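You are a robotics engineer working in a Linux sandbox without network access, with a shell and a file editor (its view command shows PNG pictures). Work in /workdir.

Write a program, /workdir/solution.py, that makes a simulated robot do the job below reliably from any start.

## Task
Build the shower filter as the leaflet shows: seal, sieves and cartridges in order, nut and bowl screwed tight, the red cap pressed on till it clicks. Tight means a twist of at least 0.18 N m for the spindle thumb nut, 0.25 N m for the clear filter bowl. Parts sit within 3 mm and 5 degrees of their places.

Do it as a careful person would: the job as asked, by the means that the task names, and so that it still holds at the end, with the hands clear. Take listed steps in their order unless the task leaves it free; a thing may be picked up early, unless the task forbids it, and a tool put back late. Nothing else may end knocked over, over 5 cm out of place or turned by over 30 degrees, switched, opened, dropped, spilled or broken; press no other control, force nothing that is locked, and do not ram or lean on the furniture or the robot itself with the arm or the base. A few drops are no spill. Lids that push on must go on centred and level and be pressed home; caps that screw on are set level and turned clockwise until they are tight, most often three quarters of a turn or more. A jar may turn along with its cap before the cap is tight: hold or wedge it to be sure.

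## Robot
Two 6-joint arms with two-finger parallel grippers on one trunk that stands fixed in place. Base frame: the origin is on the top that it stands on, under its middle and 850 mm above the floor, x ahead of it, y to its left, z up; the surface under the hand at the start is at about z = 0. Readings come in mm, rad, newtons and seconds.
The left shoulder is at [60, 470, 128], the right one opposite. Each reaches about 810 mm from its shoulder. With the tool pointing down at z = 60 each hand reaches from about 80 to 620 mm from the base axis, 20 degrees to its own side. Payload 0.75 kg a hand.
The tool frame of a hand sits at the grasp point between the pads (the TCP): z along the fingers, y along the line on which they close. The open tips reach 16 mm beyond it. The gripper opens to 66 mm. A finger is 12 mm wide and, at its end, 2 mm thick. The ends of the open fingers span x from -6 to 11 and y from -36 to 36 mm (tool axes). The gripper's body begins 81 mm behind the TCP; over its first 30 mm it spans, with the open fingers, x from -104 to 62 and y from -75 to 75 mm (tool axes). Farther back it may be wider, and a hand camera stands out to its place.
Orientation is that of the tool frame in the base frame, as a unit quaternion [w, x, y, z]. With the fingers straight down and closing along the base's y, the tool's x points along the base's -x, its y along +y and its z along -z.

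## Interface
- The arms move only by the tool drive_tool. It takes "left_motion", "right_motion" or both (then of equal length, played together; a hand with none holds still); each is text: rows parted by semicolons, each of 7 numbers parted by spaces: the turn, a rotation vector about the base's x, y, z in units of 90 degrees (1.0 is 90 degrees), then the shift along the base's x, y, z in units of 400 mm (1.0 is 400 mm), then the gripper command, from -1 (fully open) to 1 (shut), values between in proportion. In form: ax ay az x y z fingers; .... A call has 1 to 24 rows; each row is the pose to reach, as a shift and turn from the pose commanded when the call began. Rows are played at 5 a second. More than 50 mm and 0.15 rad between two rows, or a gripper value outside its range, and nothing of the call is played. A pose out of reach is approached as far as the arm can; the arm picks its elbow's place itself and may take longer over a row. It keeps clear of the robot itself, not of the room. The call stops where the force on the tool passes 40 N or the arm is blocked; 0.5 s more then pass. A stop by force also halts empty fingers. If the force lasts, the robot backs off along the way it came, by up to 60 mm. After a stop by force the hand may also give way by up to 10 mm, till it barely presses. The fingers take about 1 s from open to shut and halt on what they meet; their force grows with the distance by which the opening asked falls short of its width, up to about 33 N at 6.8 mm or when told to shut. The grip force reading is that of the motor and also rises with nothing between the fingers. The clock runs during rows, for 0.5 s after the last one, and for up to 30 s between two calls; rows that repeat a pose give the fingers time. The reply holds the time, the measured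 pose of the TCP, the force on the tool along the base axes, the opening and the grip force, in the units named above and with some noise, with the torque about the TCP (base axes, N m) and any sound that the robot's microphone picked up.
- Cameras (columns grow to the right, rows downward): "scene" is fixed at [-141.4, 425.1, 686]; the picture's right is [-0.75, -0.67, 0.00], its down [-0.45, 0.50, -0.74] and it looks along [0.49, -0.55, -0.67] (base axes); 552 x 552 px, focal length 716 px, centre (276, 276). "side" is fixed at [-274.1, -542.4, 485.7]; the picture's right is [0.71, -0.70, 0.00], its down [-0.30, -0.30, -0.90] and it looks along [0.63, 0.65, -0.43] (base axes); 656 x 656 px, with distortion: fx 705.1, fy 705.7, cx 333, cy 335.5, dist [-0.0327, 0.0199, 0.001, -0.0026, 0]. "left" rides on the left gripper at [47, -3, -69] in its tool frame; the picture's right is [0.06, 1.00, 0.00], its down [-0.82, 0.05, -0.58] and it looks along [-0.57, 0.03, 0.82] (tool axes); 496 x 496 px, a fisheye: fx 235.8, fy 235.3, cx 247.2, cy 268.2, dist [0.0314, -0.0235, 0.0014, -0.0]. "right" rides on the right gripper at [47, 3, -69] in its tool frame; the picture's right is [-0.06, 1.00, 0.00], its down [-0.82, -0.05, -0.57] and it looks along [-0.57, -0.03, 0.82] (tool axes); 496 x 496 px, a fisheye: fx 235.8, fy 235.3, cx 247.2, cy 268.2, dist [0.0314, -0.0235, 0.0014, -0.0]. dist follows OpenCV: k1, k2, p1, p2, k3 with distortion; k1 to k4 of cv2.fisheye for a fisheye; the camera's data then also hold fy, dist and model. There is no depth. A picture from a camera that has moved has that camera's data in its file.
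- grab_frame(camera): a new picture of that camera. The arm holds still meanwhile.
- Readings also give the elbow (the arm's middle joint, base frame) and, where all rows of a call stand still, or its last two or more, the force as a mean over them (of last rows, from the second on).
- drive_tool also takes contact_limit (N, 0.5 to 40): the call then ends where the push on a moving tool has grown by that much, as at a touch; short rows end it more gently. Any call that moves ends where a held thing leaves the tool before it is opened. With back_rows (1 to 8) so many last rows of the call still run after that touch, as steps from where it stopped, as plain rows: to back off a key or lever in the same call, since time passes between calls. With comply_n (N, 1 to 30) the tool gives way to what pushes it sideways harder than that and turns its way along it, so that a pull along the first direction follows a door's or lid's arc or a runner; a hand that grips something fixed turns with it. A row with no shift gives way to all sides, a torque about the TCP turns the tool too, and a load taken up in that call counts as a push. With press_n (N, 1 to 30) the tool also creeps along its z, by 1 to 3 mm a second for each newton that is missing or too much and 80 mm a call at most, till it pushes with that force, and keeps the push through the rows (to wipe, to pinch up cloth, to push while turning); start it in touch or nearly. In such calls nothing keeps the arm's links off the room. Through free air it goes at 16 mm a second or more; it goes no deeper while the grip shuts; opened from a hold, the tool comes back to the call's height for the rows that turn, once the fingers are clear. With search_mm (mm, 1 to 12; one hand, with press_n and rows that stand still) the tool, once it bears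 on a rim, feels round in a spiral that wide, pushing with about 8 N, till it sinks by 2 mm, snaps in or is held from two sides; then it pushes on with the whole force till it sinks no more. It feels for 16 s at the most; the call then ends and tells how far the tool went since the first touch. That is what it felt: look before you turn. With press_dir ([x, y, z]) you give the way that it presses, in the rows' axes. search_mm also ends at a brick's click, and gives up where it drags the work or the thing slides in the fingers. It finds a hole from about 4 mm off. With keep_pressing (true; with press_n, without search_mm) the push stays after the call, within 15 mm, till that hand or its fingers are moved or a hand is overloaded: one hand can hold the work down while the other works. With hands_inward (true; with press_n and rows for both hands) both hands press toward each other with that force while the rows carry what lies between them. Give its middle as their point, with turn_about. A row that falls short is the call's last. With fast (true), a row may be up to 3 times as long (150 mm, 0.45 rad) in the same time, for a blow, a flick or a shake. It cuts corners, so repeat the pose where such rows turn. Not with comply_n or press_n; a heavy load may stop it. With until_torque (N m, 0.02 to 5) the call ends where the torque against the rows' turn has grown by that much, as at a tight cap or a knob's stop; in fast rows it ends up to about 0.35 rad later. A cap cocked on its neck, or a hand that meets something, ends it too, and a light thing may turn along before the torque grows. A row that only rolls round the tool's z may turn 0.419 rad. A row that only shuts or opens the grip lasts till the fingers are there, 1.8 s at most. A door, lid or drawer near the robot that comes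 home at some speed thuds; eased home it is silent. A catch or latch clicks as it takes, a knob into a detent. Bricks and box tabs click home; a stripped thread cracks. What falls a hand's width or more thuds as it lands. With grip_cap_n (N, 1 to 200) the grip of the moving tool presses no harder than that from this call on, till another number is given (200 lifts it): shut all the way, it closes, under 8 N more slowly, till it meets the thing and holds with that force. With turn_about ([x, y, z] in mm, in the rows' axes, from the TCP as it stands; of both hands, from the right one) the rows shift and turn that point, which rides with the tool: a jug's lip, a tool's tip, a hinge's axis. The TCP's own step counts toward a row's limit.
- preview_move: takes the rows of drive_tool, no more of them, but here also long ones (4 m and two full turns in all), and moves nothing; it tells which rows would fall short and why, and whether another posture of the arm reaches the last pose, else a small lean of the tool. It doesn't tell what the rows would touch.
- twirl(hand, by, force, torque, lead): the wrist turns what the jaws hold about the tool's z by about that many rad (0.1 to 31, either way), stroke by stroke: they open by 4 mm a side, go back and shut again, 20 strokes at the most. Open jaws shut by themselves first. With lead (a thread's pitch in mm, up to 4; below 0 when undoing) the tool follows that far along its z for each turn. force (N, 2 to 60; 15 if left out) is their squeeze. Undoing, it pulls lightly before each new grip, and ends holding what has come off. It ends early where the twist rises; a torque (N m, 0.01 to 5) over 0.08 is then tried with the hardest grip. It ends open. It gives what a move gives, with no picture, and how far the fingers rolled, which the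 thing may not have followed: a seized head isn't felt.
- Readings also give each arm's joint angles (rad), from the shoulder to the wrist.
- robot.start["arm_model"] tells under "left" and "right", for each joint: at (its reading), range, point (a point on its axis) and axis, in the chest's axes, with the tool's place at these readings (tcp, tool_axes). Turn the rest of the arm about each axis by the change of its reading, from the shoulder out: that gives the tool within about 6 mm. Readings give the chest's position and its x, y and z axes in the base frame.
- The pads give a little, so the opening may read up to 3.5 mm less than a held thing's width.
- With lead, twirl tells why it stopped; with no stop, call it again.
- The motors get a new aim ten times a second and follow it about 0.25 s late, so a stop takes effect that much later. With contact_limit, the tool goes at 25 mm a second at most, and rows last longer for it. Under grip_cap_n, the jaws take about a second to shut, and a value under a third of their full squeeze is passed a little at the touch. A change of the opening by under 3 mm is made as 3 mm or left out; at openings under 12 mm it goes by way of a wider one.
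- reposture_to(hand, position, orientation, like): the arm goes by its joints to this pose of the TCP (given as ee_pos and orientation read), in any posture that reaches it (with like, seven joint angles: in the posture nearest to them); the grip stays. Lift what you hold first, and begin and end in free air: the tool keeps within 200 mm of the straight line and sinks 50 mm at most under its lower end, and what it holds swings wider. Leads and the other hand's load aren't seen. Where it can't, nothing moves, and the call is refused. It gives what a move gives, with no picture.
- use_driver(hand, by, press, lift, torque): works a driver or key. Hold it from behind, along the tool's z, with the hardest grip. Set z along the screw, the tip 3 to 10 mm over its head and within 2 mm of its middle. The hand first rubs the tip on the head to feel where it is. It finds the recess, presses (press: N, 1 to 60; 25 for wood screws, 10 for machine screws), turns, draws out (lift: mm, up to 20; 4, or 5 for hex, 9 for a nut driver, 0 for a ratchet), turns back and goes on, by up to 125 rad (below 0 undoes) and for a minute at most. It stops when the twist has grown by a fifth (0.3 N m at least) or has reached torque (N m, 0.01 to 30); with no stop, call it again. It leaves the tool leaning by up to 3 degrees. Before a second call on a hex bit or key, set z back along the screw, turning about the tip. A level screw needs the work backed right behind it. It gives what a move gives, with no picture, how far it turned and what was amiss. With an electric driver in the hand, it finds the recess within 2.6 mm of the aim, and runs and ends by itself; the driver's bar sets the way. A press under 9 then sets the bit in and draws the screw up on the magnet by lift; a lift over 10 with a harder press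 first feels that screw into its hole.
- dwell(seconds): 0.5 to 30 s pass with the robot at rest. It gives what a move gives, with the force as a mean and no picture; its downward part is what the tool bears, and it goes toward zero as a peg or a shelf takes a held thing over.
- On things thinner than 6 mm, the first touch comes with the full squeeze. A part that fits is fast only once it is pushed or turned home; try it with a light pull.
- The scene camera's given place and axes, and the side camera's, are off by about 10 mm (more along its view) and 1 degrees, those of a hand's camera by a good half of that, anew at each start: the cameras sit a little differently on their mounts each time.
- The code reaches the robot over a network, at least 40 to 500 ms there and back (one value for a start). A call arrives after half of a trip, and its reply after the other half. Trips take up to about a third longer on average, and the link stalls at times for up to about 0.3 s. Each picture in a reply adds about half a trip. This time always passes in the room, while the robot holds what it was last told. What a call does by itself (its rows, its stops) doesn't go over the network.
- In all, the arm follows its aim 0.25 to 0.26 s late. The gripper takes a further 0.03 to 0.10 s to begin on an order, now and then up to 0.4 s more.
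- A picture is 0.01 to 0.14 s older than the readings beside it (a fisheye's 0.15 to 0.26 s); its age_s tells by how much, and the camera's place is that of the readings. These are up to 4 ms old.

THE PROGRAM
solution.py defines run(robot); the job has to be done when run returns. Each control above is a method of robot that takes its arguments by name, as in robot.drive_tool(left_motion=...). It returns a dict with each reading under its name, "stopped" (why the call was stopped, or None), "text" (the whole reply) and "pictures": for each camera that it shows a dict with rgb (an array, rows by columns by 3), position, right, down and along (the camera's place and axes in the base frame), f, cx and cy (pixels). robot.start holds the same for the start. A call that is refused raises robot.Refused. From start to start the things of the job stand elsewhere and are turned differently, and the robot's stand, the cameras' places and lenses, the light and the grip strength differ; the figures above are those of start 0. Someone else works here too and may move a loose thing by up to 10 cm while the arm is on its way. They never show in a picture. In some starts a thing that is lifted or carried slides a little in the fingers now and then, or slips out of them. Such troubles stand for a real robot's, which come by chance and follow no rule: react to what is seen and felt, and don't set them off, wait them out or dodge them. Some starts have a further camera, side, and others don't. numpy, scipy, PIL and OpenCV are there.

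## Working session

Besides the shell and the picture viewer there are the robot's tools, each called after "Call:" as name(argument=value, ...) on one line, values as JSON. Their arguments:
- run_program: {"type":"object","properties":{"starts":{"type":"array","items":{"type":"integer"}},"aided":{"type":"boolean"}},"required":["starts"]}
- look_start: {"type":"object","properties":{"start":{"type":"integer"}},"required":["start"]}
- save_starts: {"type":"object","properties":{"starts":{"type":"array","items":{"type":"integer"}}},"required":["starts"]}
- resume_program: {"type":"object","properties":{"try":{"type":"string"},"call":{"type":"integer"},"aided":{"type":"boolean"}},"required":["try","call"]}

Start 0 reads:
t: 0.0
left_ee_pos: [316.2, 160.0, 277.7]
left_orientation: [-0.004, 0.002, 1.0, 0.005]
left_contact_force: [0.3, -0.8, 0.1]
left_moment: [-0.01, 0.05, -0.02]
left_gripper_width: 65.9
left_grip_force: 0.0
left_joint angles: [0.88, 0.178, 0.0, 1.176, 0.0, 1.801, 0.876]
left_elbow: [131.0, 383.9, 412.9]
right_ee_pos: [324.9, -141.8, 227.3]
right_orientation: [-0.004, 0.0, 1.0, -0.005]
right_contact_force: [-0.4, 0.7, -0.1]
right_moment: [0.0, 0.03, 0.02]
right_gripper_width: 65.9
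right_grip_force: 0.0
right_joint angles: [0.892, 0.225, 0.0, 1.279, 0.0, 1.651, 0.89]
right_elbow: [138.1, -372.9, 406.8]
chest position: [-0.1, 0.0, 127.9]
chest axes: [[1.0, -0.0002, 0.0], [0.0002, 1.0, 0.0], [0.0, 0.0, 1.0]]
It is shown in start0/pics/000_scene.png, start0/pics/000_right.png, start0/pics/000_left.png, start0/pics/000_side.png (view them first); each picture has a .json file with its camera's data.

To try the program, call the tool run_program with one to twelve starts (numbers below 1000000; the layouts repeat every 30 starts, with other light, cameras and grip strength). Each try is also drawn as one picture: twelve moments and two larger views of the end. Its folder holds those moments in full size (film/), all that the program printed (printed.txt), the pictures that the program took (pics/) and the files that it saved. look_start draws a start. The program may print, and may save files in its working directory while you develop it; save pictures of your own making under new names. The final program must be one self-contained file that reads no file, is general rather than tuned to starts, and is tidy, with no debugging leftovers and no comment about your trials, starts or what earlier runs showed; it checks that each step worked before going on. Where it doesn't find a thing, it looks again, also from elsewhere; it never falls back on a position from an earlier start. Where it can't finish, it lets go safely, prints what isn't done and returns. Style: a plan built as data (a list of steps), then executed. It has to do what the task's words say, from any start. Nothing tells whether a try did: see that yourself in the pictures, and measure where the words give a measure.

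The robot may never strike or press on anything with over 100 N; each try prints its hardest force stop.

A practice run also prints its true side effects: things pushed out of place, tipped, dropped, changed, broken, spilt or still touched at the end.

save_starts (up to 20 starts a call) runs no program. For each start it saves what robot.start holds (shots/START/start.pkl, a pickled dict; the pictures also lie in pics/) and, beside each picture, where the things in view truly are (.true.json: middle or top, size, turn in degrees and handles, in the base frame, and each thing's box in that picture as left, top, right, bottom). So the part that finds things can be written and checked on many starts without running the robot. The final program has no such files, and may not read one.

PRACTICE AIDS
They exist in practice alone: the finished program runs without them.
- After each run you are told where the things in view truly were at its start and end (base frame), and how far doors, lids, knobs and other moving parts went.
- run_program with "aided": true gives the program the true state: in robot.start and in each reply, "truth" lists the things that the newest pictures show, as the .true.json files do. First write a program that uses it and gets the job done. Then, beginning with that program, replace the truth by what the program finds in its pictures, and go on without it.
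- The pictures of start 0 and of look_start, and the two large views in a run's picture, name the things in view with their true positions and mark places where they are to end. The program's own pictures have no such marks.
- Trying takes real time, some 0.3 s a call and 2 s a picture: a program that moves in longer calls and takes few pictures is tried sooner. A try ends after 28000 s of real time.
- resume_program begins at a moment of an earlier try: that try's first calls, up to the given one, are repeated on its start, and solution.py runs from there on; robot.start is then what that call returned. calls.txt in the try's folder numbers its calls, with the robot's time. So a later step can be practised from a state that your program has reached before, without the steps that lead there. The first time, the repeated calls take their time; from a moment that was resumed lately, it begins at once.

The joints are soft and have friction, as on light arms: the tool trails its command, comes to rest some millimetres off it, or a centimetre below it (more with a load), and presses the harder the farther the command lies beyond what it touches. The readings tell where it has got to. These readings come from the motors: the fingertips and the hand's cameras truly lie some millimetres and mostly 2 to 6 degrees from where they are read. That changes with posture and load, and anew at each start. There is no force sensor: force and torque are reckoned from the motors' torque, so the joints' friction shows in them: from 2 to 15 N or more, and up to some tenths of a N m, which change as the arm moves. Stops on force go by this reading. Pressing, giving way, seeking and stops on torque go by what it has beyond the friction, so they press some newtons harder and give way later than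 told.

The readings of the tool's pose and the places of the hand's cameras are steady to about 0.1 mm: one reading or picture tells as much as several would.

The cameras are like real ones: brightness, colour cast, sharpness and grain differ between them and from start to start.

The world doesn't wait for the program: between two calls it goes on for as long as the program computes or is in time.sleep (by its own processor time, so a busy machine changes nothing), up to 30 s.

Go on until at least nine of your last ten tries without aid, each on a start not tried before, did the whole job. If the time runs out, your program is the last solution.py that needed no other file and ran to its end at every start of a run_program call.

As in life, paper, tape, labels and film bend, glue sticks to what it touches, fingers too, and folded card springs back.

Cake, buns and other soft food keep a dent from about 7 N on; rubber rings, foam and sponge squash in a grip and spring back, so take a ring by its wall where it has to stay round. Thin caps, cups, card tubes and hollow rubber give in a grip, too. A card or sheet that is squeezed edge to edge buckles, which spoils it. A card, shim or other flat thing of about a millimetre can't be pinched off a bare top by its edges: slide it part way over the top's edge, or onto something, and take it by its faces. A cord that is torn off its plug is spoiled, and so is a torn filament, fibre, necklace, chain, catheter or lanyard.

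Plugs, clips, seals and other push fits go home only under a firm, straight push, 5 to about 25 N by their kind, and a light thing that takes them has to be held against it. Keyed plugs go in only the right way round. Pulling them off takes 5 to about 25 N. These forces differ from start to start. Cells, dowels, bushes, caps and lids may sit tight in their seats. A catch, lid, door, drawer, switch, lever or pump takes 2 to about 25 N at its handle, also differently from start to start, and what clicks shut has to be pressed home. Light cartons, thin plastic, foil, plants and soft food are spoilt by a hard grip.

```bash
cd /workdir; ls -laR . | head -50; cat start0/pics/*.json; nproc; free -g; python3 -c "import cv2, scipy, numpy; print(cv2.__version__, scipy.__version__, numpy.__version__)"; pip list 2>/dev/null
```

```text
.:
total 16
drwxr-xr-x  4 agent agent 4096 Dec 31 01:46 .
drwxr-xr-x 22 root  root  4096 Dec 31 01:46 ..
drwxr-xr-x  2 agent agent 4096 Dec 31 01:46 pics
drwxr-xr-x  3 agent agent 4096 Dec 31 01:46 start0

./pics:
total 8
drwxr-xr-x 2 agent agent 4096 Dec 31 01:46 .
drwxr-xr-x 4 agent agent 4096 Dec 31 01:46 ..

./start0:
total 12
drwxr-xr-x 3 agent agent 4096 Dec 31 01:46 .
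drwxr-xr-x 4 agent agent 4096 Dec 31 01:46 ..
drwxr-xr-x 2 agent agent 4096 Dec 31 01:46 pics

./start0/pics:
total 1760
drwxr-xr-x 2 agent agent   4096 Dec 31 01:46 .
drwxr-xr-x 3 agent agent   4096 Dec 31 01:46 ..
-rw-r--r-- 1 agent agent    268 Jan  1  1970 000_left.json
-rw-r--r-- 1 agent agent 295101 Jan  1  1970 000_left.png
-rw-r--r-- 1 agent agent    272 Jan  1  1970 000_right.json
-rw-r--r-- 1 agent agent 350768 Jan  1  1970 000_right.png
-rw-r--r-- 1 agent agent    197 Jan  1  1970 000_scene.json
-rw-r--r-- 1 agent agent 487372 Jan  1  1970 000_scene.png
-rw-r--r-- 1 agent agent    275 Jan  1  1970 000_side.json
-rw-r--r-- 1 agent agent 637386 Jan  1  1970 000_side.png
{"position": [270.3, 154.9, 346.8], "right": [-0.057, 0.9983, 0.0095], "down": [0.8216, 0.0415, 0.5686], "along": [0.5673, 0.0403, -0.8225], "f": 235.8, "cx": 247.2, "cy": 268.2, "fy": 235.3, "dist": [0.0314, -0.0235, 0.0014, -0.0], "model": "fisheye", "age_s": 0.191}{"position": [277.8, -137.8, 296.2], "right": [0.0598, 0.9982, -0.0113], "down": [0.8219, -0.0428, 0.5681], "along": [0.5665, -0.0433, -0.8229], "f": 235.8, "cx": 247.2, "cy": 268.2, "fy": 235.3, "dist": [0.0314, -0.0235, 0.0014, -0.0], "model": "fisheye", "age_s": 0.197}{"position": [-141.4, 425.1, 686.0], "right": [-0.7456, -0.6664, 0.0], "down": [-0.4465, 0.4996, -0.7423], "along": [0.4947, -0.5535, -0.6701], "f": 715.7, "cx": 276.0, "cy": 276.0, "age_s": 0.041}{"position": [-274.1, -542.4, 485.7], "right": [0.7141, -0.7001, 0.0], "down": [-0.2987, -0.3047, -0.9044], "along": [0.6331, 0.6458, -0.4267], "f": 705.1, "cx": 333.0, "cy": 335.5, "fy": 705.7, "dist": [-0.0327, 0.0199, 0.001, -0.0026, 0], "model": "radial", "age_s": 0.018}2
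               total        used        free      shared  buff/cache   available
Mem:               3           0           3           0           0           3
Swap:              0           0           0
4.12.0 1.16.1 2.3.5
```

View /workdir/start0/pics/000_scene.png

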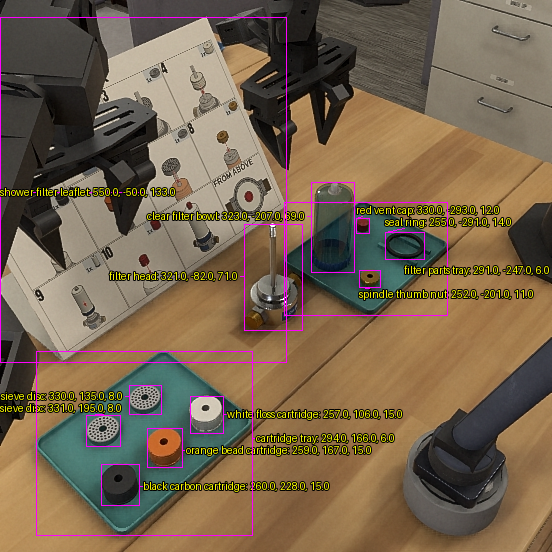

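View /workdir/start0/pics/000_right.png

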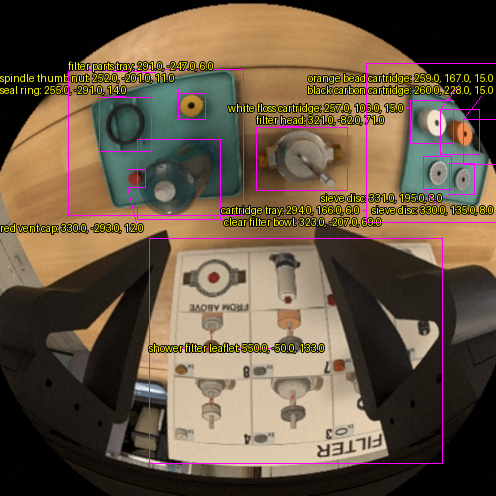

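View /workdir/start0/pics/000_left.png

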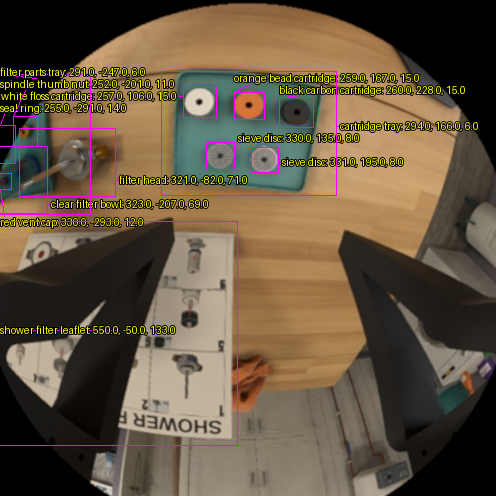

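View /workdir/start0/pics/000_side.png

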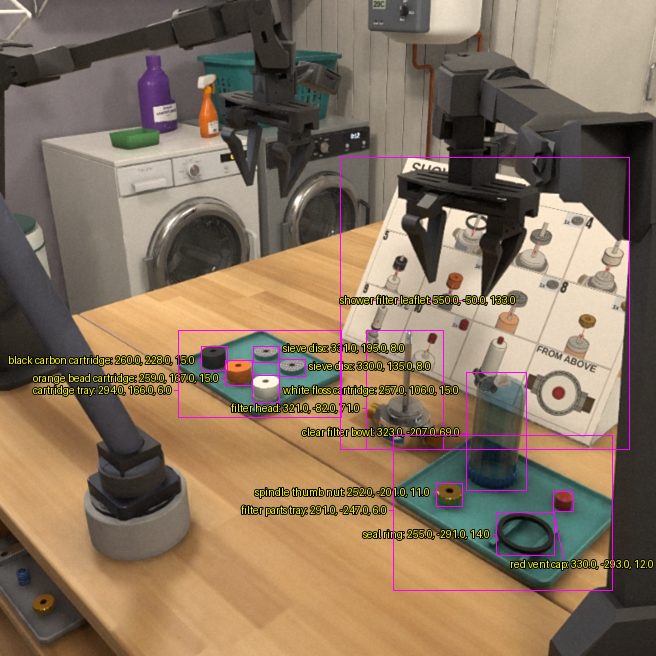

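Call:
save_starts(starts=[0,1,2,3,4,5,6,7,8,9,10,11,12,13,14,15,16,17,18,19])

```text
shots/0: start.pkl, pics/000_scene.true.json, pics/000_right.true.json, pics/000_left.true.json, pics/000_side.true.json
shots/1: start.pkl, pics/000_scene.true.json, pics/000_right.true.json, pics/000_left.true.json, pics/000_side.true.json
shots/2: start.pkl, pics/000_scene.true.json, pics/000_right.true.json, pics/000_left.true.json, pics/000_side.true.json
shots/3: start.pkl, pics/000_scene.true.json, pics/000_right.true.json, pics/000_left.true.json, pics/000_side.true.json
shots/4: start.pkl, pics/000_scene.true.json, pics/000_right.true.json, pics/000_left.true.json, pics/000_side.true.json
shots/5: start.pkl, pics/000_scene.true.json, pics/000_right.true.json, pics/000_left.true.json, pics/000_side.true.json
shots/6: start.pkl, pics/000_scene.true.json, pics/000_right.true.json, pics/000_left.true.json, pics/000_side.true.json
shots/7: start.pkl, pics/000_scene.true.json, pics/000_right.true.json, pics/000_left.true.json, pics/000_side.true.json
shots/8: start.pkl, pics/000_scene.true.json, pics/000_right.true.json, pics/000_left.true.json, pics/000_side.true.json
shots/9: start.pkl, pics/000_scene.true.json, pics/000_right.true.json, pics/000_left.true.json, pics/000_side.true.json
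shots/10: start.pkl, pics/000_scene.true.json, pics/000_right.true.json, pics/000_left.true.json, pics/000_side.true.json
shots/11: start.pkl, pics/000_scene.true.json, pics/000_right.true.json, pics/000_left.true.json, pics/000_side.true.json
shots/12: start.pkl, pics/000_scene.true.json, pics/000_right.true.json, pics/000_left.true.json, pics/000_side.true.json
shots/13: start.pkl, pics/000_scene.true.json, pics/000_right.true.json, pics/000_left.true.json, pics/000_side.true.json
shots/14: start.pkl, pics/000_scene.true.json, pics/000_right.true.json, pics/000_left.true.json, pics/000_side.true.json
shots/15: start.pkl, pics/000_scene.true.json, pics/000_right.true.json, pics/000_left.true.json, pics/000_side.true.json
shots/16: start.pkl, pics/000_scene.true.json, pics/000_right.true.json, pics/000_left.true.json, pics/000_side.true.json
shots/17: start.pkl, pics/000_scene.true.json, pics/000_right.true.json, pics/000_left.true.json, pics/000_side.true.json
shots/18: start.pkl, pics/000_scene.true.json, pics/000_right.true.json, pics/000_left.true.json, pics/000_side.true.json
shots/19: start.pkl, pics/000_scene.true.json, pics/000_right.true.json, pics/000_left.true.json, pics/000_side.true.json
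```

```bash
cd /workdir; ls -R shots | head -40; cat shots/0/pics/*scene*.true.json
```

```text
shots:
0
1
10
11
12
13
14
15
16
17
18
19
2
3
4
5
6
7
8
9

shots/0:
pics
start.pkl

shots/0/pics:
000_left.json
000_left.png
000_left.true.json
000_right.json
000_right.png
000_right.true.json
000_scene.json
000_scene.png
000_scene.true.json
000_side.json
000_side.png
000_side.true.json

{"time_s": 0.0, "things": [{"name": "filter head", "centre": [321.0, -82.0, 71.0], "size": [100.0, 62.0, 142.0], "yaw": -84.0, "tilt": 0, "foot_top_z": [0.0, 142.0], "box": [244, 224, 302, 330]}, {"name": "seal ring", "centre": [255.0, -291.0, 14.0], "size": [55.0, 55.0, 5.0], "yaw": -91.0, "tilt": 0, "foot_top_z": [11.0, 16.0], "box": [385, 232, 424, 259]}, {"name": "sieve disc", "centre": [331.0, 195.0, 8.0], "size": [36.0, 36.0, 8.0], "yaw": -92.0, "tilt": 0, "foot_top_z": [4.0, 12.0], "box": [86, 415, 120, 446]}, {"name": "sieve disc", "centre": [330.0, 135.0, 8.0], "size": [36.0, 36.0, 8.0], "yaw": -92.0, "tilt": 0, "foot_top_z": [4.0, 12.0], "box": [129, 385, 161, 414]}, {"name": "white floss cartridge", "centre": [257.0, 106.0, 15.0], "size": [36.0, 36.0, 22.0], "yaw": -92.0, "tilt": 0, "foot_top_z": [4.0, 26.0], "box": [190, 396, 223, 433]}, {"name": "black carbon cartridge", "centre": [260.0, 228.0, 15.0], "size": [36.0, 36.0, 22.0], "yaw": -92.0, "tilt": 0, "foot_top_z": [4.0, 26.0], "box": [101, 464, 139, 505]}, {"name": "orange bead cartridge", "centre": [259.0, 167.0, 15.0], "size": [36.0, 36.0, 22.0], "yaw": -92.0, "tilt": 0, "foot_top_z": [4.0, 26.0], "box": [147, 428, 182, 467]}, {"name": "spindle thumb nut", "centre": [252.0, -201.0, 11.0], "size": [27.0, 27.0, 14.0], "yaw": -91.0, "tilt": 0, "foot_top_z": [4.0, 18.0], "box": [359, 270, 380, 287]}, {"name": "clear filter bowl",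 "centre": [323.0, -207.0, 69.0], "size": [54.0, 54.0, 130.0], "yaw": -91.0, "tilt": 0, "foot_top_z": [4.0, 134.0], "box": [311, 182, 354, 272]}, {"name": "red vent cap", "centre": [330.0, -293.0, 12.0], "size": [18.0, 18.0, 16.0], "yaw": -91.0, "tilt": 0, "foot_top_z": [4.0, 20.0], "box": [356, 218, 369, 233]}, {"name": "filter parts tray", "centre": [291.0, -247.0, 6.0], "size": [190.0, 160.0, 12.0], "yaw": -91.0, "tilt": 0, "foot_top_z": [0.0, 12.0], "box": [284, 202, 447, 315]}, {"name": "shower filter leaflet", "centre": [550.0, -50.0, 133.0], "size": [420.0, 193.0, 265.0], "yaw": -90.0, "tilt": 0, "foot_top_z": [0.0, 265.0], "box": [0, 17, 286, 362]}, {"name": "cartridge tray", "centre": [294.0, 166.0, 6.0], "size": [190.0, 160.0, 12.0], "yaw": -92.0, "tilt": 0, "foot_top_z": [0.0, 12.0], "box": [36, 351, 252, 535]}]}
```

Call:
save_starts(starts=[20,21,22,23,24,25,26,27,28,29,30,31,32,33,34,35,36,37,38,39])

```text
shots/20: start.pkl, pics/000_scene.true.json, pics/000_right.true.json, pics/000_left.true.json, pics/000_side.true.json
shots/21: start.pkl, pics/000_scene.true.json, pics/000_right.true.json, pics/000_left.true.json, pics/000_side.true.json
shots/22: start.pkl, pics/000_scene.true.json, pics/000_right.true.json, pics/000_left.true.json, pics/000_side.true.json
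shots/23: start.pkl, pics/000_scene.true.json, pics/000_right.true.json, pics/000_left.true.json, pics/000_side.true.json
shots/24: start.pkl, pics/000_scene.true.json, pics/000_right.true.json, pics/000_left.true.json, pics/000_side.true.json
shots/25: start.pkl, pics/000_scene.true.json, pics/000_right.true.json, pics/000_left.true.json, pics/000_side.true.json
shots/26: start.pkl, pics/000_scene.true.json, pics/000_right.true.json, pics/000_left.true.json, pics/000_side.true.json
shots/27: start.pkl, pics/000_scene.true.json, pics/000_right.true.json, pics/000_left.true.json, pics/000_side.true.json
shots/28: start.pkl, pics/000_scene.true.json, pics/000_right.true.json, pics/000_left.true.json, pics/000_side.true.json
shots/29: start.pkl, pics/000_scene.true.json, pics/000_right.true.json, pics/000_left.true.json, pics/000_side.true.json
shots/30: start.pkl, pics/000_scene.true.json, pics/000_right.true.json, pics/000_left.true.json, pics/000_side.true.json
shots/31: start.pkl, pics/000_scene.true.json, pics/000_right.true.json, pics/000_left.true.json, pics/000_side.true.json
shots/32: start.pkl, pics/000_scene.true.json, pics/000_right.true.json, pics/000_left.true.json, pics/000_side.true.json
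shots/33: start.pkl, pics/000_scene.true.json, pics/000_right.true.json, pics/000_left.true.json, pics/000_side.true.json
shots/34: start.pkl, pics/000_scene.true.json, pics/000_right.true.json, pics/000_left.true.json, pics/000_side.true.json
shots/35: start.pkl, pics/000_scene.true.json, pics/000_right.true.json, pics/000_left.true.json, pics/000_side.true.json
shots/36: start.pkl, pics/000_scene.true.json, pics/000_right.true.json, pics/000_left.true.json, pics/000_side.true.json
shots/37: start.pkl, pics/000_scene.true.json, pics/000_right.true.json, pics/000_left.true.json, pics/000_side.true.json
shots/38: start.pkl, pics/000_scene.true.json, pics/000_right.true.json, pics/000_left.true.json, pics/000_side.true.json
shots/39: start.pkl, pics/000_scene.true.json, pics/000_right.true.json, pics/000_left.true.json, pics/000_side.true.json
```

```bash
cd /workdir; cat > /tmp/a.py <<'E'
import pickle, json, numpy as np
s=pickle.load(open('shots/0/start.pkl','rb'))
def show(d,ind=0):
    for k,v in d.items():
        if isinstance(v,dict): print(' '*ind+k+':'); show(v,ind+2)
        elif isinstance(v,np.ndarray) and v.ndim==3: print(' '*ind+k,v.shape)
        else: print(' '*ind+k,repr(v))
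show(s)
E
python3 /tmp/a.py
```

```text
stopped None
text 't: 0.0\nleft_ee_pos: [316.2, 160.0, 277.7]\nleft_orientation: [-0.004, 0.002, 1.0, 0.005]\nleft_contact_force: [0.3, -0.8, 0.1]\nleft_moment: [-0.01, 0.05, -0.02]\nleft_gripper_width: 65.9\nleft_grip_force: 0.0\nleft_joint angles: [0.88, 0.178, 0.0, 1.176, 0.0, 1.801, 0.876]\nleft_elbow: [131.0, 383.9, 412.9]\nright_ee_pos: [324.9, -141.8, 227.3]\nright_orientation: [-0.004, 0.0, 1.0, -0.005]\nright_contact_force: [-0.4, 0.7, -0.1]\nright_moment: [0.0, 0.03, 0.02]\nright_gripper_width: 65.9\nright_grip_force: 0.0\nright_joint angles: [0.892, 0.225, 0.0, 1.279, 0.0, 1.651, 0.89]\nright_elbow: [138.1, -372.9, 406.8]\nchest position: [-0.1, 0.0, 127.9]\nchest axes: [[1.0, -0.0002, 0.0], [0.0002, 1.0, 0.0], [0.0, 0.0, 1.0]]'
t 0.0
left_ee_pos [316.2, 160.0, 277.7]
left_orientation [-0.004, 0.002, 1.0, 0.005]
left_contact_force [0.3, -0.8, 0.1]
left_moment [-0.01, 0.05, -0.02]
left_gripper_width 65.9
left_grip_force 0.0
left_joint angles [0.88, 0.178, 0.0, 1.176, 0.0, 1.801, 0.876]
left_elbow [131.0, 383.9, 412.9]
right_ee_pos [324.9, -141.8, 227.3]
right_orientation [-0.004, 0.0, 1.0, -0.005]
right_contact_force [-0.4, 0.7, -0.1]
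right_moment [0.0, 0.03, 0.02]
right_gripper_width 65.9
right_grip_force 0.0
right_joint angles [0.892, 0.225, 0.0, 1.279, 0.0, 1.651, 0.89]
right_elbow [138.1, -372.9, 406.8]
chest position [-0.1, 0.0, 127.9]
chest axes [[1.0, -0.0002, 0.0], [0.0002, 1.0, 0.0], [0.0, 0.0, 1.0]]
pictures:
  scene:
    position array([-141.4,  425.1,  686. ])
    right array([-0.7456, -0.6664,  0.    ])
    down array([-0.4465,  0.4996, -0.7423])
    along array([ 0.4947, -0.5535, -0.6701])
    f 715.7
    cx 276.0
    cy 276.0
    age_s 0.041
    rgb (552, 552, 3)
  right:
    position array([ 277.8, -137.8,  296.2])
    right array([ 0.0598,  0.9982, -0.0113])
    down array([ 0.8219, -0.0428,  0.5681])
    along array([ 0.5665, -0.0433, -0.8229])
    f 235.8
    cx 247.2
    cy 268.2
    fy 235.3
    dist array([ 0.0314, -0.0235,  0.0014, -0.    ])
    model 'fisheye'
    age_s 0.197
    rgb (496, 496, 3)
  left:
    position array([270.3, 154.9, 346.8])
    right array([-0.057 ,  0.9983,  0.0095])
    down array([0.8216, 0.0415, 0.5686])
    along array([ 0.5673,  0.0403, -0.8225])
    f 235.8
    cx 247.2
    cy 268.2
    fy 235.3
    dist array([ 0.0314, -0.0235,  0.0014, -0.    ])
    model 'fisheye'
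    age_s 0.191
    rgb (496, 496, 3)
  side:
    position array([-274.1, -542.4,  485.7])
    right array([ 0.7141, -0.7001,  0.    ])
    down array([-0.2987, -0.3047, -0.9044])
    along array([ 0.6331,  0.6458, -0.4267])
    f 705.1
    cx 333.0
    cy 335.5
    fy 705.7
    dist array([-0.0327,  0.0199,  0.001 , -0.0026,  0.    ])
    model 'radial'
    age_s 0.018
    rgb (656, 656, 3)
arm_model:
  left:
    at [0.88034, 0.17767, 0.0, 1.17548, -0.00035, 1.80048, 0.87685]
    range [[-3.05433, 3.05433], [-1.81514, 1.22173], [0.0, 0.0], [0.03491, 3.10669], [-3.05433, 3.05433], [-1.8326, 2.19911], [-3.05433, 3.05433]]
    point [[60.0, 470.0, -48.0], [60.0, 470.0, 0.0], [60.0, 470.0, 0.0], [131.1, 383.9, 284.8], [255.5, 233.4, 327.9], [317.7, 158.1, 349.5], [316.9, 159.1, 244.8]]
    axis [[0.0, 0.0, -1.0], [0.7709, 0.6369, 0.0], [0.0, 0.0, 0.0], [0.7709, 0.6369, 0.0], [-0.6219, 0.7527, -0.2158], [0.7709, 0.637, 0.0004], [0.0075, -0.0096, 0.9999]]
    slides [False, False, False, False, False, False, False]
    tcp [316.3, 160.0, 149.8]
    tool_axes [[-1.0, 0.0024, 0.0067], [0.0025, 1.0, 0.0096], [-0.0067, 0.0096, -0.9999]]
  right:
    at [0.89204, 0.2255, 0.0, 1.27863, 0.00017, 1.65056, 0.89099]
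    range [[-3.05433, 3.05433], [-1.81514, 1.22173], [0.0, 0.0], [0.03491, 3.10669], [-3.05433, 3.05433], [-1.8326, 2.19911], [-3.05433, 3.05433]]
    point [[60.0, -470.0, -48.0], [60.0, -470.0, 0.0], [60.0, -470.0, 0.0], [138.6, -372.6, 279.1], [263.9, -217.3, 292.5], [326.5, -139.6, 299.1], [325.6, -140.7, 194.4]]
    axis [[0.0, 0.0, 1.0], [-0.7783, 0.6279, 0.0], [0.0, 0.0, 0.0], [-0.7783, 0.6279, 0.0], [0.6265, 0.7766, 0.0667], [-0.7783, 0.6279, 0.0002], [-0.0084, -0.01, -0.9999]]
    slides [False, False, False, False, False, False, False]
    tcp [324.9, -141.6, 99.4]
    tool_axes [[-1.0, -0.0002, 0.0076], [-0.0003, 1.0, -0.01], [-0.0076, -0.01, -0.9999]]
```

```bash
cd /workdir; cat > /tmp/a.py <<'E'
import pickle, json, numpy as np, glob
for i in range(40):
    s=pickle.load(open(f'shots/{i}/start.pkl','rb'))
    th={}
    for f in sorted(glob.glob(f'shots/{i}/pics/*.true.json')):
        for t in json.load(open(f))['things']:
            th[(t['name'],tuple(t['centre']))]=t
    print('==',i,{k:v['rgb'].shape[0] for k,v in s['pictures'].items()},s['left_ee_pos'],s['right_ee_pos'], s['arm_model']['left']['point'][1], s['chest position'], s['pictures']['scene']['position'])
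    print('   '+'; '.join(f"{t['name'].split()[0] if 'filter' not in t['name'].split()[0] else t['name'].split()[1]} {int(t['centre'][0])},{int(t['centre'][1])},{int(t['centre'][2])} y{int(t['yaw'])}" for k,t in sorted(th.items())))
E
python3 /tmp/a.py
```

```text
== 0 {'scene': 552, 'right': 496, 'left': 496, 'side': 656} [316.2, 160.0, 277.7] [324.9, -141.8, 227.3] [60.0, 470.0, 0.0] [-0.1, 0.0, 127.9] [-141.4  425.1  686. ]
   black 260,228,15 y-92; cartridge 294,166,6 y-92; clear 323,-207,69 y-91; head 321,-82,71 y-84; parts 291,-247,6 y-91; orange 259,167,15 y-92; red 330,-293,12 y-91; seal 255,-291,14 y-91; shower 550,-50,133 y-90; sieve 330,135,8 y-92; sieve 331,195,8 y-92; spindle 252,-201,11 y-91; white 257,106,15 y-92
== 1 {'scene': 552, 'right': 496, 'left': 496, 'side': 656} [319.7, 152.2, 227.7] [272.9, -97.1, 269.5] [60.0, 470.0, 0.0] [-0.0, 0.0, 128.1] [-251.6 -510.   584.2]
   black 262,231,15 y-89; cartridge 298,170,6 y-89; clear 332,-220,69 y-90; head 278,-45,71 y-97; parts 300,-260,6 y-90; orange 263,170,15 y-89; red 340,-305,12 y-90; seal 265,-305,14 y-90; shower 550,-50,133 y-90; sieve 334,201,8 y-89; sieve 335,141,8 y-89; spindle 260,-215,11 y-90; white 263,109,15 y-89
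== 2 {'scene': 552, 'right': 496, 'left': 496, 'side': 656} [315.2, 161.7, 255.4] [346.4, -75.9, 226.3] [60.0, 470.0, 0.0] [0.1, -0.1, 128.0] [ 254.2 -667.8  654.4]
   black 263,225,15 y-93; cartridge 295,163,6 y-93; clear 332,-220,69 y-90; head 278,-42,71 y-105; parts 300,-260,6 y-90; orange 260,164,15 y-93; red 340,-305,12 y-90; seal 265,-305,14 y-90; shower 550,-50,133 y-90; sieve 330,131,8 y-93; sieve 333,191,8 y-93; spindle 260,-215,11 y-90; white 257,103,15 y-93
== 3 {'scene': 552, 'right': 496, 'left': 496, 'side': 656} [330.3, 127.9, 227.4] [333.2, -121.2, 226.5] [60.0, 470.0, 0.0] [0.1, -0.1, 128.0] [939.5 468.8 895.6]
   black 265,221,15 y-90; cartridge 300,160,6 y-90; clear 333,-216,69 y-90; head 279,-63,71 y-94; parts 301,-256,6 y-90; orange 265,160,15 y-90; red 341,-301,12 y-90; seal 266,-301,14 y-90; shower 550,-50,133 y-90; sieve 337,130,8 y-90; sieve 337,190,8 y-90; spindle 261,-211,11 y-90; white 265,99,15 y-90
== 4 {'scene': 552, 'right': 496, 'left': 496, 'side': 656} [323.8, 143.0, 227.2] [334.4, -117.5, 227.1] [60.0, 470.0, 0.0] [0.1, -0.1, 127.9] [-233.9 -538.1  600.9]
   black 215,221,15 y-90; cartridge 250,160,6 y-90; clear 278,-206,69 y-91; head 269,-73,71 y-84; parts 246,-246,6 y-91; orange 215,160,15 y-90; red 285,-291,12 y-91; seal 210,-290,14 y-91; shower 500,-50,133 y-90; sieve 287,130,8 y-90; sieve 287,190,8 y-90; spindle 206,-200,11 y-91; white 215,99,15 y-90
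== 5 {'scene': 552, 'right': 496, 'left': 496, 'side': 656} [298.4, 191.3, 261.9] [330.4, -129.2, 264.4] [60.0, 470.0, 0.0] [0.1, -0.1, 128.0] [-102.5  496.5  660.6]
   black 215,221,15 y-90; cartridge 250,160,6 y-90; clear 279,-205,69 y-92; head 230,-46,71 y-74; parts 246,-244,6 y-92; orange 215,160,15 y-90; red 284,-291,12 y-92; seal 209,-288,14 y-92; shower 500,-50,133 y-90; sieve 287,130,8 y-90; sieve 287,190,8 y-90; spindle 207,-198,11 y-92; white 215,99,15 y-90
== 6 {'scene': 552, 'right': 496, 'left': 496, 'side': 656} [328.2, 133.4, 227.6] [334.7, -115.9, 226.5] [60.0, 470.0, 0.0] [0.0, -0.1, 127.8] [ 633.8 -581.6  581.8]
   black 265,221,15 y-90; cartridge 300,160,6 y-90; clear 332,-220,69 y-90; head 281,-85,71 y-81; parts 300,-260,6 y-90; orange 265,160,15 y-90; red 340,-305,12 y-90; seal 265,-305,14 y-90; shower 550,-50,133 y-90; sieve 337,130,8 y-90; sieve 337,190,8 y-90; spindle 260,-215,11 y-90; white 265,99,15 y-90
== 7 {'scene': 552, 'right': 496, 'left': 496, 'side': 656} [326.2, 138.7, 228.1] [330.8, -126.5, 253.4] [60.0, 470.0, 0.0] [-0.1, -0.0, 128.2] [-318.8 -508.6  619. ]
   black 165,221,15 y-90; cartridge 200,160,6 y-90; clear 232,-220,69 y-90; head 185,-82,71 y-78; parts 200,-260,6 y-90; orange 165,160,15 y-90; red 240,-305,12 y-90; seal 165,-305,14 y-90; shower 450,-50,133 y-90; sieve 237,130,8 y-90; sieve 237,190,8 y-90; spindle 160,-215,11 y-90; white 165,99,15 y-90
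== 8 {'scene': 552, 'right': 496, 'left': 496, 'side': 656} [324.5, 142.3, 227.2] [338.5, -105.3, 226.1] [60.0, 470.0, 0.0] [0.1, 0.0, 127.8] [-320.7  577.1  942.3]
   black 265,221,15 y-90; cartridge 300,160,6 y-90; clear 332,-220,69 y-90; head 318,-90,71 y-91; parts 300,-260,6 y-90; orange 265,160,15 y-90; red 340,-305,12 y-90; seal 265,-305,14 y-90; shower 550,-50,133 y-90; sieve 337,130,8 y-90; sieve 337,190,8 y-90; spindle 260,-215,11 y-90; white 265,99,15 y-90
== 9 {'scene': 552, 'right': 496, 'left': 496, 'side': 656} [293.7, 298.7, 316.9] [352.0, -43.3, 225.7] [60.0, 470.0, 0.0] [-0.1, 0.1, 128.1] [-193.3 -313.1  838.9]
   black 163,279,15 y-93; cartridge 195,217,6 y-93; clear 232,-170,69 y-90; head 201,-33,71 y-108; parts 200,-210,6 y-90; orange 160,218,15 y-93; red 240,-255,12 y-90; seal 165,-255,14 y-90; shower 450,0,133 y-90; sieve 230,185,8 y-93; sieve 233,245,8 y-93; spindle 160,-165,11 y-90; white 157,157,15 y-93
== 10 {'scene': 552, 'right': 496, 'left': 496, 'side': 656} [317.2, 158.6, 263.8] [334.8, -115.2, 226.5] [60.0, 470.0, 0.0] [0.1, 0.1, 128.0] [824.9  76.1 674.1]
   black 265,221,15 y-90; cartridge 300,160,6 y-90; clear 332,-220,69 y-90; head 273,-73,71 y-103; parts 300,-260,6 y-90; orange 265,160,15 y-90; red 340,-305,12 y-90; seal 265,-305,14 y-90; shower 550,-50,133 y-90; sieve 337,130,8 y-90; sieve 337,190,8 y-90; spindle 260,-215,11 y-90; white 265,99,15 y-90
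== 11 {'scene': 552, 'right': 496, 'left': 496, 'side': 656} [315.9, 161.2, 227.5] [327.7, -134.1, 226.8] [60.0, 470.0, 0.0] [-0.1, -0.1, 128.0] [-17.5 342.4 812. ]
   black 265,221,15 y-90; cartridge 300,160,6 y-90; clear 332,-220,69 y-90; head 304,-86,71 y-69; parts 300,-260,6 y-90; orange 265,160,15 y-90; red 340,-305,12 y-90; seal 265,-305,14 y-90; shower 550,-50,133 y-90; sieve 337,130,8 y-90; sieve 337,190,8 y-90; spindle 260,-215,11 y-90; white 265,99,15 y-90
== 12 {'scene': 552, 'right': 496, 'left': 496, 'side': 656} [321.8, 148.4, 254.6] [329.9, -129.3, 252.2] [60.0, 470.0, 0.0] [-0.1, 0.2, 127.9] [ 693.7  486.6 1066.5]
   black 265,221,15 y-90; cartridge 300,160,6 y-90; clear 332,-220,69 y-90; head 318,-75,71 y-91; parts 300,-260,6 y-90; orange 265,160,15 y-90; red 340,-305,12 y-90; seal 265,-305,14 y-90; shower 550,-50,133 y-90; sieve 337,130,8 y-90; sieve 337,190,8 y-90; spindle 260,-215,11 y-90; white 265,99,15 y-90
== 13 {'scene': 552, 'right': 496, 'left': 496, 'side': 656} [310.3, 171.7, 264.0] [330.4, -126.8, 255.9] [60.0, 470.0, 0.0] [-0.1, 0.1, 128.1] [-214.8 -491.3  630.1]
   black 265,221,15 y-90; cartridge 300,160,6 y-90; clear 331,-213,69 y-92; head 278,-70,71 y-88; parts 298,-252,6 y-92; orange 265,160,15 y-90; red 337,-298,12 y-92; seal 262,-296,14 y-92; shower 550,-50,133 y-90; sieve 337,130,8 y-90; sieve 337,190,8 y-90; spindle 260,-206,11 y-92; white 265,99,15 y-90
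== 14 {'scene': 552, 'right': 496, 'left': 496, 'side': 656} [322.1, 147.3, 226.7] [271.6, -102.8, 278.7] [60.0, 470.0, 0.0] [0.1, 0.2, 128.0] [-112.3  410.5  712.5]
   black 265,221,15 y-90; cartridge 300,160,6 y-90; clear 332,-220,69 y-90; head 326,-77,71 y-93; parts 300,-260,6 y-90; orange 265,160,15 y-90; red 340,-305,12 y-90; seal 265,-305,14 y-90; shower 550,-50,133 y-90; sieve 337,130,8 y-90; sieve 337,190,8 y-90; spindle 260,-215,11 y-90; white 265,99,15 y-90
== 15 {'scene': 552, 'right': 496, 'left': 496, 'side': 656} [333.2, 253.4, 228.1] [289.1, -20.4, 226.1] [60.0, 470.0, 0.0] [-0.2, -0.0, 128.0] [-252.5 -413.1  718.7]
   black 165,271,15 y-90; cartridge 200,210,6 y-90; clear 232,-170,69 y-90; head 188,-39,71 y-85; parts 200,-210,6 y-90; orange 165,210,15 y-90; red 240,-255,12 y-90; seal 165,-255,14 y-90; shower 450,0,133 y-90; sieve 237,180,8 y-90; sieve 237,240,8 y-90; spindle 160,-165,11 y-90; white 165,149,15 y-90
== 16 {'scene': 552, 'right': 496, 'left': 496, 'side': 656} [319.6, 153.2, 227.5] [329.2, -131.9, 265.3] [60.0, 470.0, 0.0] [0.2, 0.2, 128.0] [-279.1 -511.8  604.3]
   black 215,221,15 y-90; cartridge 250,160,6 y-90; clear 282,-220,69 y-90; head 224,-44,71 y-76; parts 250,-260,6 y-90; orange 215,160,15 y-90; red 290,-305,12 y-90; seal 215,-305,14 y-90; shower 500,-50,133 y-90; sieve 287,130,8 y-90; sieve 287,190,8 y-90; spindle 210,-215,11 y-90; white 215,99,15 y-90
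== 17 {'scene': 552, 'right': 496, 'left': 496, 'side': 656} [308.0, 176.4, 282.3] [336.1, -110.7, 227.1] [60.0, 470.0, 0.0] [-0.1, -0.1, 128.0] [-64.  306.6 810.7]
   black 265,221,15 y-90; cartridge 300,160,6 y-90; clear 335,-210,69 y-92; head 280,-45,71 y-69; parts 302,-249,6 y-92; orange 265,160,15 y-90; red 341,-295,12 y-92; seal 266,-293,14 y-92; shower 550,-50,133 y-90; sieve 337,130,8 y-90; sieve 337,190,8 y-90; spindle 264,-203,11 y-92; white 265,99,15 y-90
== 18 {'scene': 552, 'right': 496, 'left': 496, 'side': 656} [318.3, 157.0, 284.6] [334.1, -117.3, 264.6] [60.0, 470.0, 0.0] [0.1, -0.1, 127.8] [-210.4  412.5  625.7]
   black 264,221,15 y-90; cartridge 299,160,6 y-90; clear 323,-202,69 y-88; head 313,-74,71 y-80; parts 292,-243,6 y-88; orange 264,160,15 y-90; red 334,-287,12 y-88; seal 259,-289,14 y-88; shower 550,-50,133 y-90; sieve 336,130,8 y-90; sieve 336,190,8 y-90; spindle 250,-199,11 y-88; white 264,99,15 y-90
== 19 {'scene': 552, 'right': 496, 'left': 496, 'side': 656} [323.3, 145.1, 265.4] [324.8, -142.7, 261.1] [60.0, 470.0, 0.0] [-0.1, -0.1, 128.0] [-199.1  456.1  608. ]
   black 256,228,15 y-88; cartridge 293,168,6 y-88; clear 332,-220,69 y-90; head 306,-92,71 y-80; parts 300,-260,6 y-90; orange 258,167,15 y-88; red 340,-305,12 y-90; seal 265,-305,14 y-90; shower 550,-50,133 y-90; sieve 329,199,8 y-88; sieve 331,139,8 y-88; spindle 260,-215,11 y-90; white 260,106,15 y-88
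== 20 {'scene': 552, 'right': 496, 'left': 496, 'side': 656} [317.0, 158.7, 282.7] [335.2, -114.2, 226.7] [60.0, 470.0, 0.0] [-0.1, -0.1, 128.0] [-119.2  303.1  813.1]
   black 215,221,15 y-90; cartridge 250,160,6 y-90; clear 274,-217,69 y-90; head 206,-46,71 y-90; parts 242,-257,6 y-90; orange 215,160,15 y-90; red 282,-303,12 y-90; seal 207,-302,14 y-90; shower 500,-50,133 y-90; sieve 287,130,8 y-90; sieve 287,190,8 y-90; spindle 202,-212,11 y-90; white 215,99,15 y-90
== 21 {'scene': 552, 'right': 496, 'left': 496, 'side': 656} [301.9, 185.4, 282.6] [339.4, -100.1, 226.3] [60.0, 470.0, 0.0] [0.0, 0.0, 128.0] [ 779.8 -430.4  582.2]
   black 265,221,15 y-90; cartridge 300,160,6 y-90; clear 332,-220,69 y-90; head 292,-48,71 y-93; parts 300,-260,6 y-90; orange 265,160,15 y-90; red 340,-305,12 y-90; seal 265,-305,14 y-90; shower 550,-50,133 y-90; sieve 337,130,8 y-90; sieve 337,190,8 y-90; spindle 260,-215,11 y-90; white 265,99,15 y-90
== 22 {'scene': 552, 'right': 496, 'left': 496, 'side': 656} [317.6, 156.4, 226.8] [334.6, -116.4, 226.5] [60.0, 470.0, 0.0] [-0.0, 0.1, 127.9] [694.4 280.8 714.8]
   black 265,221,15 y-90; cartridge 300,160,6 y-90; clear 330,-209,69 y-91; head 290,-78,71 y-104; parts 298,-249,6 y-91; orange 265,160,15 y-90; red 337,-295,12 y-91; seal 262,-293,14 y-91; shower 550,-50,133 y-90; sieve 337,130,8 y-90; sieve 337,190,8 y-90; spindle 258,-203,11 y-91; white 265,99,15 y-90
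== 23 {'scene': 552, 'right': 496, 'left': 496, 'side': 656} [364.4, 205.6, 227.7] [334.4, -116.1, 227.0] [60.0, 470.0, 0.0] [0.1, 0.0, 128.0] [ 34.6 437.4 762.1]
   black 265,221,15 y-90; cartridge 300,160,6 y-90; clear 332,-220,69 y-90; head 284,-56,71 y-112; parts 300,-260,6 y-90; orange 265,160,15 y-90; red 340,-305,12 y-90; seal 265,-305,14 y-90; shower 550,-50,133 y-90; sieve 337,130,8 y-90; sieve 337,190,8 y-90; spindle 260,-215,11 y-90; white 265,99,15 y-90
== 24 {'scene': 552, 'right': 496, 'left': 496, 'side': 656} [332.8, 120.8, 227.2] [328.0, -134.2, 270.6] [60.0, 470.0, 0.0] [0.1, 0.0, 127.9] [ 646.1 -528.   634.9]
   black 265,221,15 y-90; cartridge 300,160,6 y-90; clear 332,-220,69 y-90; head 282,-96,71 y-96; parts 300,-260,6 y-90; orange 265,160,15 y-90; red 340,-305,12 y-90; seal 265,-305,14 y-90; shower 550,-50,133 y-90; sieve 337,130,8 y-90; sieve 337,190,8 y-90; spindle 260,-215,11 y-90; white 265,99,15 y-90
== 25 {'scene': 552, 'right': 496, 'left': 496, 'side': 656} [312.8, 166.5, 227.7] [343.2, -88.3, 225.9] [60.0, 470.0, 0.0] [-0.1, -0.0, 127.9] [-89.4 359.7 762.2]
   black 265,221,15 y-90; cartridge 300,160,6 y-90; clear 327,-209,69 y-91; head 294,-64,71 y-88; parts 294,-248,6 y-91; orange 265,160,15 y-90; red 333,-294,12 y-91; seal 258,-292,14 y-91; shower 550,-50,133 y-90; sieve 337,130,8 y-90; sieve 337,190,8 y-90; spindle 255,-202,11 y-91; white 265,99,15 y-90
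== 26 {'scene': 552, 'right': 496, 'left': 496, 'side': 656} [329.9, 130.2, 226.6] [324.0, -142.7, 227.5] [60.0, 470.0, 0.0] [0.0, -0.1, 128.1] [792.2 -17.7 725. ]
   black 265,221,15 y-90; cartridge 300,160,6 y-90; clear 332,-220,69 y-90; head 298,-90,71 y-89; parts 300,-260,6 y-90; orange 265,160,15 y-90; red 340,-305,12 y-90; seal 265,-305,14 y-90; shower 550,-50,133 y-90; sieve 337,130,8 y-90; sieve 337,190,8 y-90; spindle 260,-215,11 y-90; white 265,99,15 y-90
== 27 {'scene': 552, 'right': 496, 'left': 496, 'side': 656} [325.6, 140.6, 264.2] [328.7, -132.0, 227.4] [60.0, 470.0, 0.0] [-0.1, 0.0, 128.0] [ -558.8 -1056.1  1015.3]
   black 265,221,15 y-90; cartridge 300,160,6 y-90; clear 332,-220,69 y-90; head 283,-81,71 y-100; parts 300,-260,6 y-90; orange 265,160,15 y-90; red 340,-305,12 y-90; seal 265,-305,14 y-90; shower 550,-50,133 y-90; sieve 337,130,8 y-90; sieve 337,190,8 y-90; spindle 260,-215,11 y-90; white 265,99,15 y-90
== 28 {'scene': 552, 'right': 496, 'left': 496, 'side': 656} [330.0, 328.5, 306.3] [287.4, -39.8, 267.7] [60.0, 470.0, 0.0] [-0.0, 0.1, 128.0] [-271.9 -475.9  692.3]
   black 164,277,15 y-90; cartridge 199,216,6 y-90; clear 230,-167,69 y-92; head 178,-31,71 y-91; parts 197,-206,6 y-92; orange 164,216,15 y-90; red 235,-253,12 y-92; seal 160,-250,14 y-92; shower 450,0,133 y-90; sieve 236,186,8 y-90; sieve 236,246,8 y-90; spindle 158,-160,11 y-92; white 164,155,15 y-90
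== 29 {'scene': 552, 'right': 496, 'left': 496, 'side': 656} [318.5, 155.9, 277.5] [334.5, -116.5, 226.6] [60.0, 470.0, 0.0] [0.1, 0.0, 127.8] [758.7  -1.5 756.6]
   black 257,229,15 y-91; cartridge 291,167,6 y-91; clear 332,-220,69 y-90; head 304,-84,71 y-89; parts 300,-260,6 y-90; orange 256,168,15 y-91; red 340,-305,12 y-90; seal 265,-305,14 y-90; shower 544,-51,133 y-90; sieve 327,137,8 y-91; sieve 328,197,8 y-91; spindle 260,-215,11 y-90; white 255,107,15 y-91
== 30 {'scene': 552, 'right': 496, 'left': 496, 'side': 656} [356.9, 218.5, 228.0] [325.8, -140.0, 227.6] [60.0, 470.0, 0.0] [-0.0, 0.1, 128.1] [-57.5 331.3 805.5]
   black 260,228,15 y-92; cartridge 294,166,6 y-92; clear 323,-207,69 y-91; head 321,-82,71 y-84; parts 291,-247,6 y-91; orange 259,167,15 y-92; red 330,-293,12 y-91; seal 255,-291,14 y-91; shower 550,-50,133 y-90; sieve 330,135,8 y-92; sieve 331,195,8 y-92; spindle 252,-201,11 y-91; white 257,106,15 y-92
== 31 {'scene': 552, 'right': 496, 'left': 496, 'side': 656} [323.8, 143.5, 227.3] [334.9, -114.9, 227.2] [60.0, 470.0, 0.0] [-0.0, 0.1, 128.2] [-109.3  287.3  809.3]
   black 262,231,15 y-89; cartridge 298,170,6 y-89; clear 332,-220,69 y-90; head 278,-45,71 y-97; parts 300,-260,6 y-90; orange 263,170,15 y-89; red 340,-305,12 y-90; seal 265,-305,14 y-90; shower 550,-50,133 y-90; sieve 334,201,8 y-89; sieve 335,141,8 y-89; spindle 260,-215,11 y-90; white 263,109,15 y-89
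== 32 {'scene': 552, 'right': 496, 'left': 496, 'side': 656} [315.2, 161.2, 227.8] [277.7, -85.1, 266.6] [60.0, 470.0, 0.0] [0.2, -0.1, 128.0] [ 526.  -590.2  657.4]
   black 263,225,15 y-93; cartridge 295,163,6 y-93; clear 332,-220,69 y-90; head 278,-42,71 y-105; parts 300,-260,6 y-90; orange 260,164,15 y-93; red 340,-305,12 y-90; seal 265,-305,14 y-90; shower 550,-50,133 y-90; sieve 330,131,8 y-93; sieve 333,191,8 y-93; spindle 260,-215,11 y-90; white 257,103,15 y-93
== 33 {'scene': 552, 'right': 496, 'left': 496, 'side': 656} [361.0, 212.1, 228.0] [330.1, -129.0, 226.8] [60.0, 470.0, 0.0] [-0.1, -0.0, 128.0] [-129.8  354.9  744.4]
   black 265,221,15 y-90; cartridge 300,160,6 y-90; clear 333,-216,69 y-90; head 279,-63,71 y-94; parts 301,-256,6 y-90; orange 265,160,15 y-90; red 341,-301,12 y-90; seal 266,-301,14 y-90; shower 550,-50,133 y-90; sieve 337,130,8 y-90; sieve 337,190,8 y-90; spindle 261,-211,11 y-90; white 265,99,15 y-90
== 34 {'scene': 552, 'right': 496, 'left': 496, 'side': 656} [319.9, 152.0, 227.1] [340.6, -99.2, 255.8] [60.0, 470.0, 0.0] [0.0, -0.0, 128.1] [-203.2 -553.9  611.2]
   black 215,221,15 y-90; cartridge 250,160,6 y-90; clear 278,-206,69 y-91; head 269,-73,71 y-84; parts 246,-246,6 y-91; orange 215,160,15 y-90; red 285,-291,12 y-91; seal 210,-290,14 y-91; shower 500,-50,133 y-90; sieve 287,130,8 y-90; sieve 287,190,8 y-90; spindle 206,-200,11 y-91; white 215,99,15 y-90
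== 35 {'scene': 552, 'right': 496, 'left': 496, 'side': 656} [323.4, 144.1, 227.1] [327.3, -136.3, 227.6] [60.0, 470.0, 0.0] [0.0, 0.1, 128.0] [-228.8 -550.8  587.4]
   black 215,221,15 y-90; cartridge 250,160,6 y-90; clear 279,-205,69 y-92; head 230,-46,71 y-74; parts 246,-244,6 y-92; orange 215,160,15 y-90; red 284,-291,12 y-92; seal 209,-288,14 y-92; shower 500,-50,133 y-90; sieve 287,130,8 y-90; sieve 287,190,8 y-90; spindle 207,-198,11 y-92; white 215,99,15 y-90
== 36 {'scene': 552, 'right': 496, 'left': 496, 'side': 656} [328.1, 134.9, 227.5] [321.1, -150.0, 227.2] [60.0, 470.0, 0.0] [0.2, -0.0, 128.1] [-194.6  448.2  606.6]
   black 265,221,15 y-90; cartridge 300,160,6 y-90; clear 332,-220,69 y-90; head 281,-85,71 y-81; parts 300,-260,6 y-90; orange 265,160,15 y-90; red 340,-305,12 y-90; seal 265,-305,14 y-90; shower 550,-50,133 y-90; sieve 337,130,8 y-90; sieve 337,190,8 y-90; spindle 260,-215,11 y-90; white 265,99,15 y-90
== 37 {'scene': 552, 'right': 496, 'left': 496, 'side': 656} [331.2, 126.1, 258.3] [325.2, -140.2, 227.1] [60.0, 470.0, 0.0] [0.0, 0.1, 127.8] [-276.  -579.5  577.5]
   black 165,221,15 y-90; cartridge 200,160,6 y-90; clear 232,-220,69 y-90; head 185,-82,71 y-78; parts 200,-260,6 y-90; orange 165,160,15 y-90; red 240,-305,12 y-90; seal 165,-305,14 y-90; shower 450,-50,133 y-90; sieve 237,130,8 y-90; sieve 237,190,8 y-90; spindle 160,-215,11 y-90; white 165,99,15 y-90
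== 38 {'scene': 552, 'right': 496, 'left': 496, 'side': 656} [318.4, 156.0, 227.4] [323.0, -145.8, 227.2] [60.0, 470.0, 0.0] [-0.1, 0.1, 128.1] [-507.3  652.1 1326. ]
   black 265,221,15 y-90; cartridge 300,160,6 y-90; clear 332,-220,69 y-90; head 318,-90,71 y-91; parts 300,-260,6 y-90; orange 265,160,15 y-90; red 340,-305,12 y-90; seal 265,-305,14 y-90; shower 550,-50,133 y-90; sieve 337,130,8 y-90; sieve 337,190,8 y-90; spindle 260,-215,11 y-90; white 265,99,15 y-90
== 39 {'scene': 552, 'right': 496, 'left': 496, 'side': 656} [306.6, 285.8, 306.8] [289.9, -5.7, 225.1] [60.0, 470.0, 0.0] [-0.1, -0.0, 128.0] [-128.2  450.6  786. ]
   black 163,279,15 y-93; cartridge 195,217,6 y-93; clear 232,-170,69 y-90; head 201,-33,71 y-108; parts 200,-210,6 y-90; orange 160,218,15 y-93; red 240,-255,12 y-90; seal 165,-255,14 y-90; shower 450,0,133 y-90; sieve 230,185,8 y-93; sieve 233,245,8 y-93; spindle 160,-165,11 y-90; white 157,157,15 y-93
```

```bash
cd /workdir; mkdir -p v; cat > /tmp/m.py <<'E'
import cv2, numpy as np, sys, pickle
def mont(ims,cols,size):
    ims=[cv2.resize(i,(size,size),interpolation=cv2.INTER_AREA) for i in ims]
    while len(ims)%cols: ims.append(np.zeros_like(ims[0]))
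    return np.vstack([np.hstack(ims[i:i+cols]) for i in range(0,len(ims),cols)])
for name,rng in (('a',range(0,12)),('b',range(12,24))):
    ims=[]
    for i in rng:
        im=cv2.imread(f'shots/{i}/pics/000_scene.png'); cv2.putText(im,str(i),(5,30),0,1,(0,255,255),2); ims.append(im)
    cv2.imwrite(f'v/scene_{name}.png',mont(ims,4,480))
E
python3 /tmp/m.py
```

```text
(no output)
```

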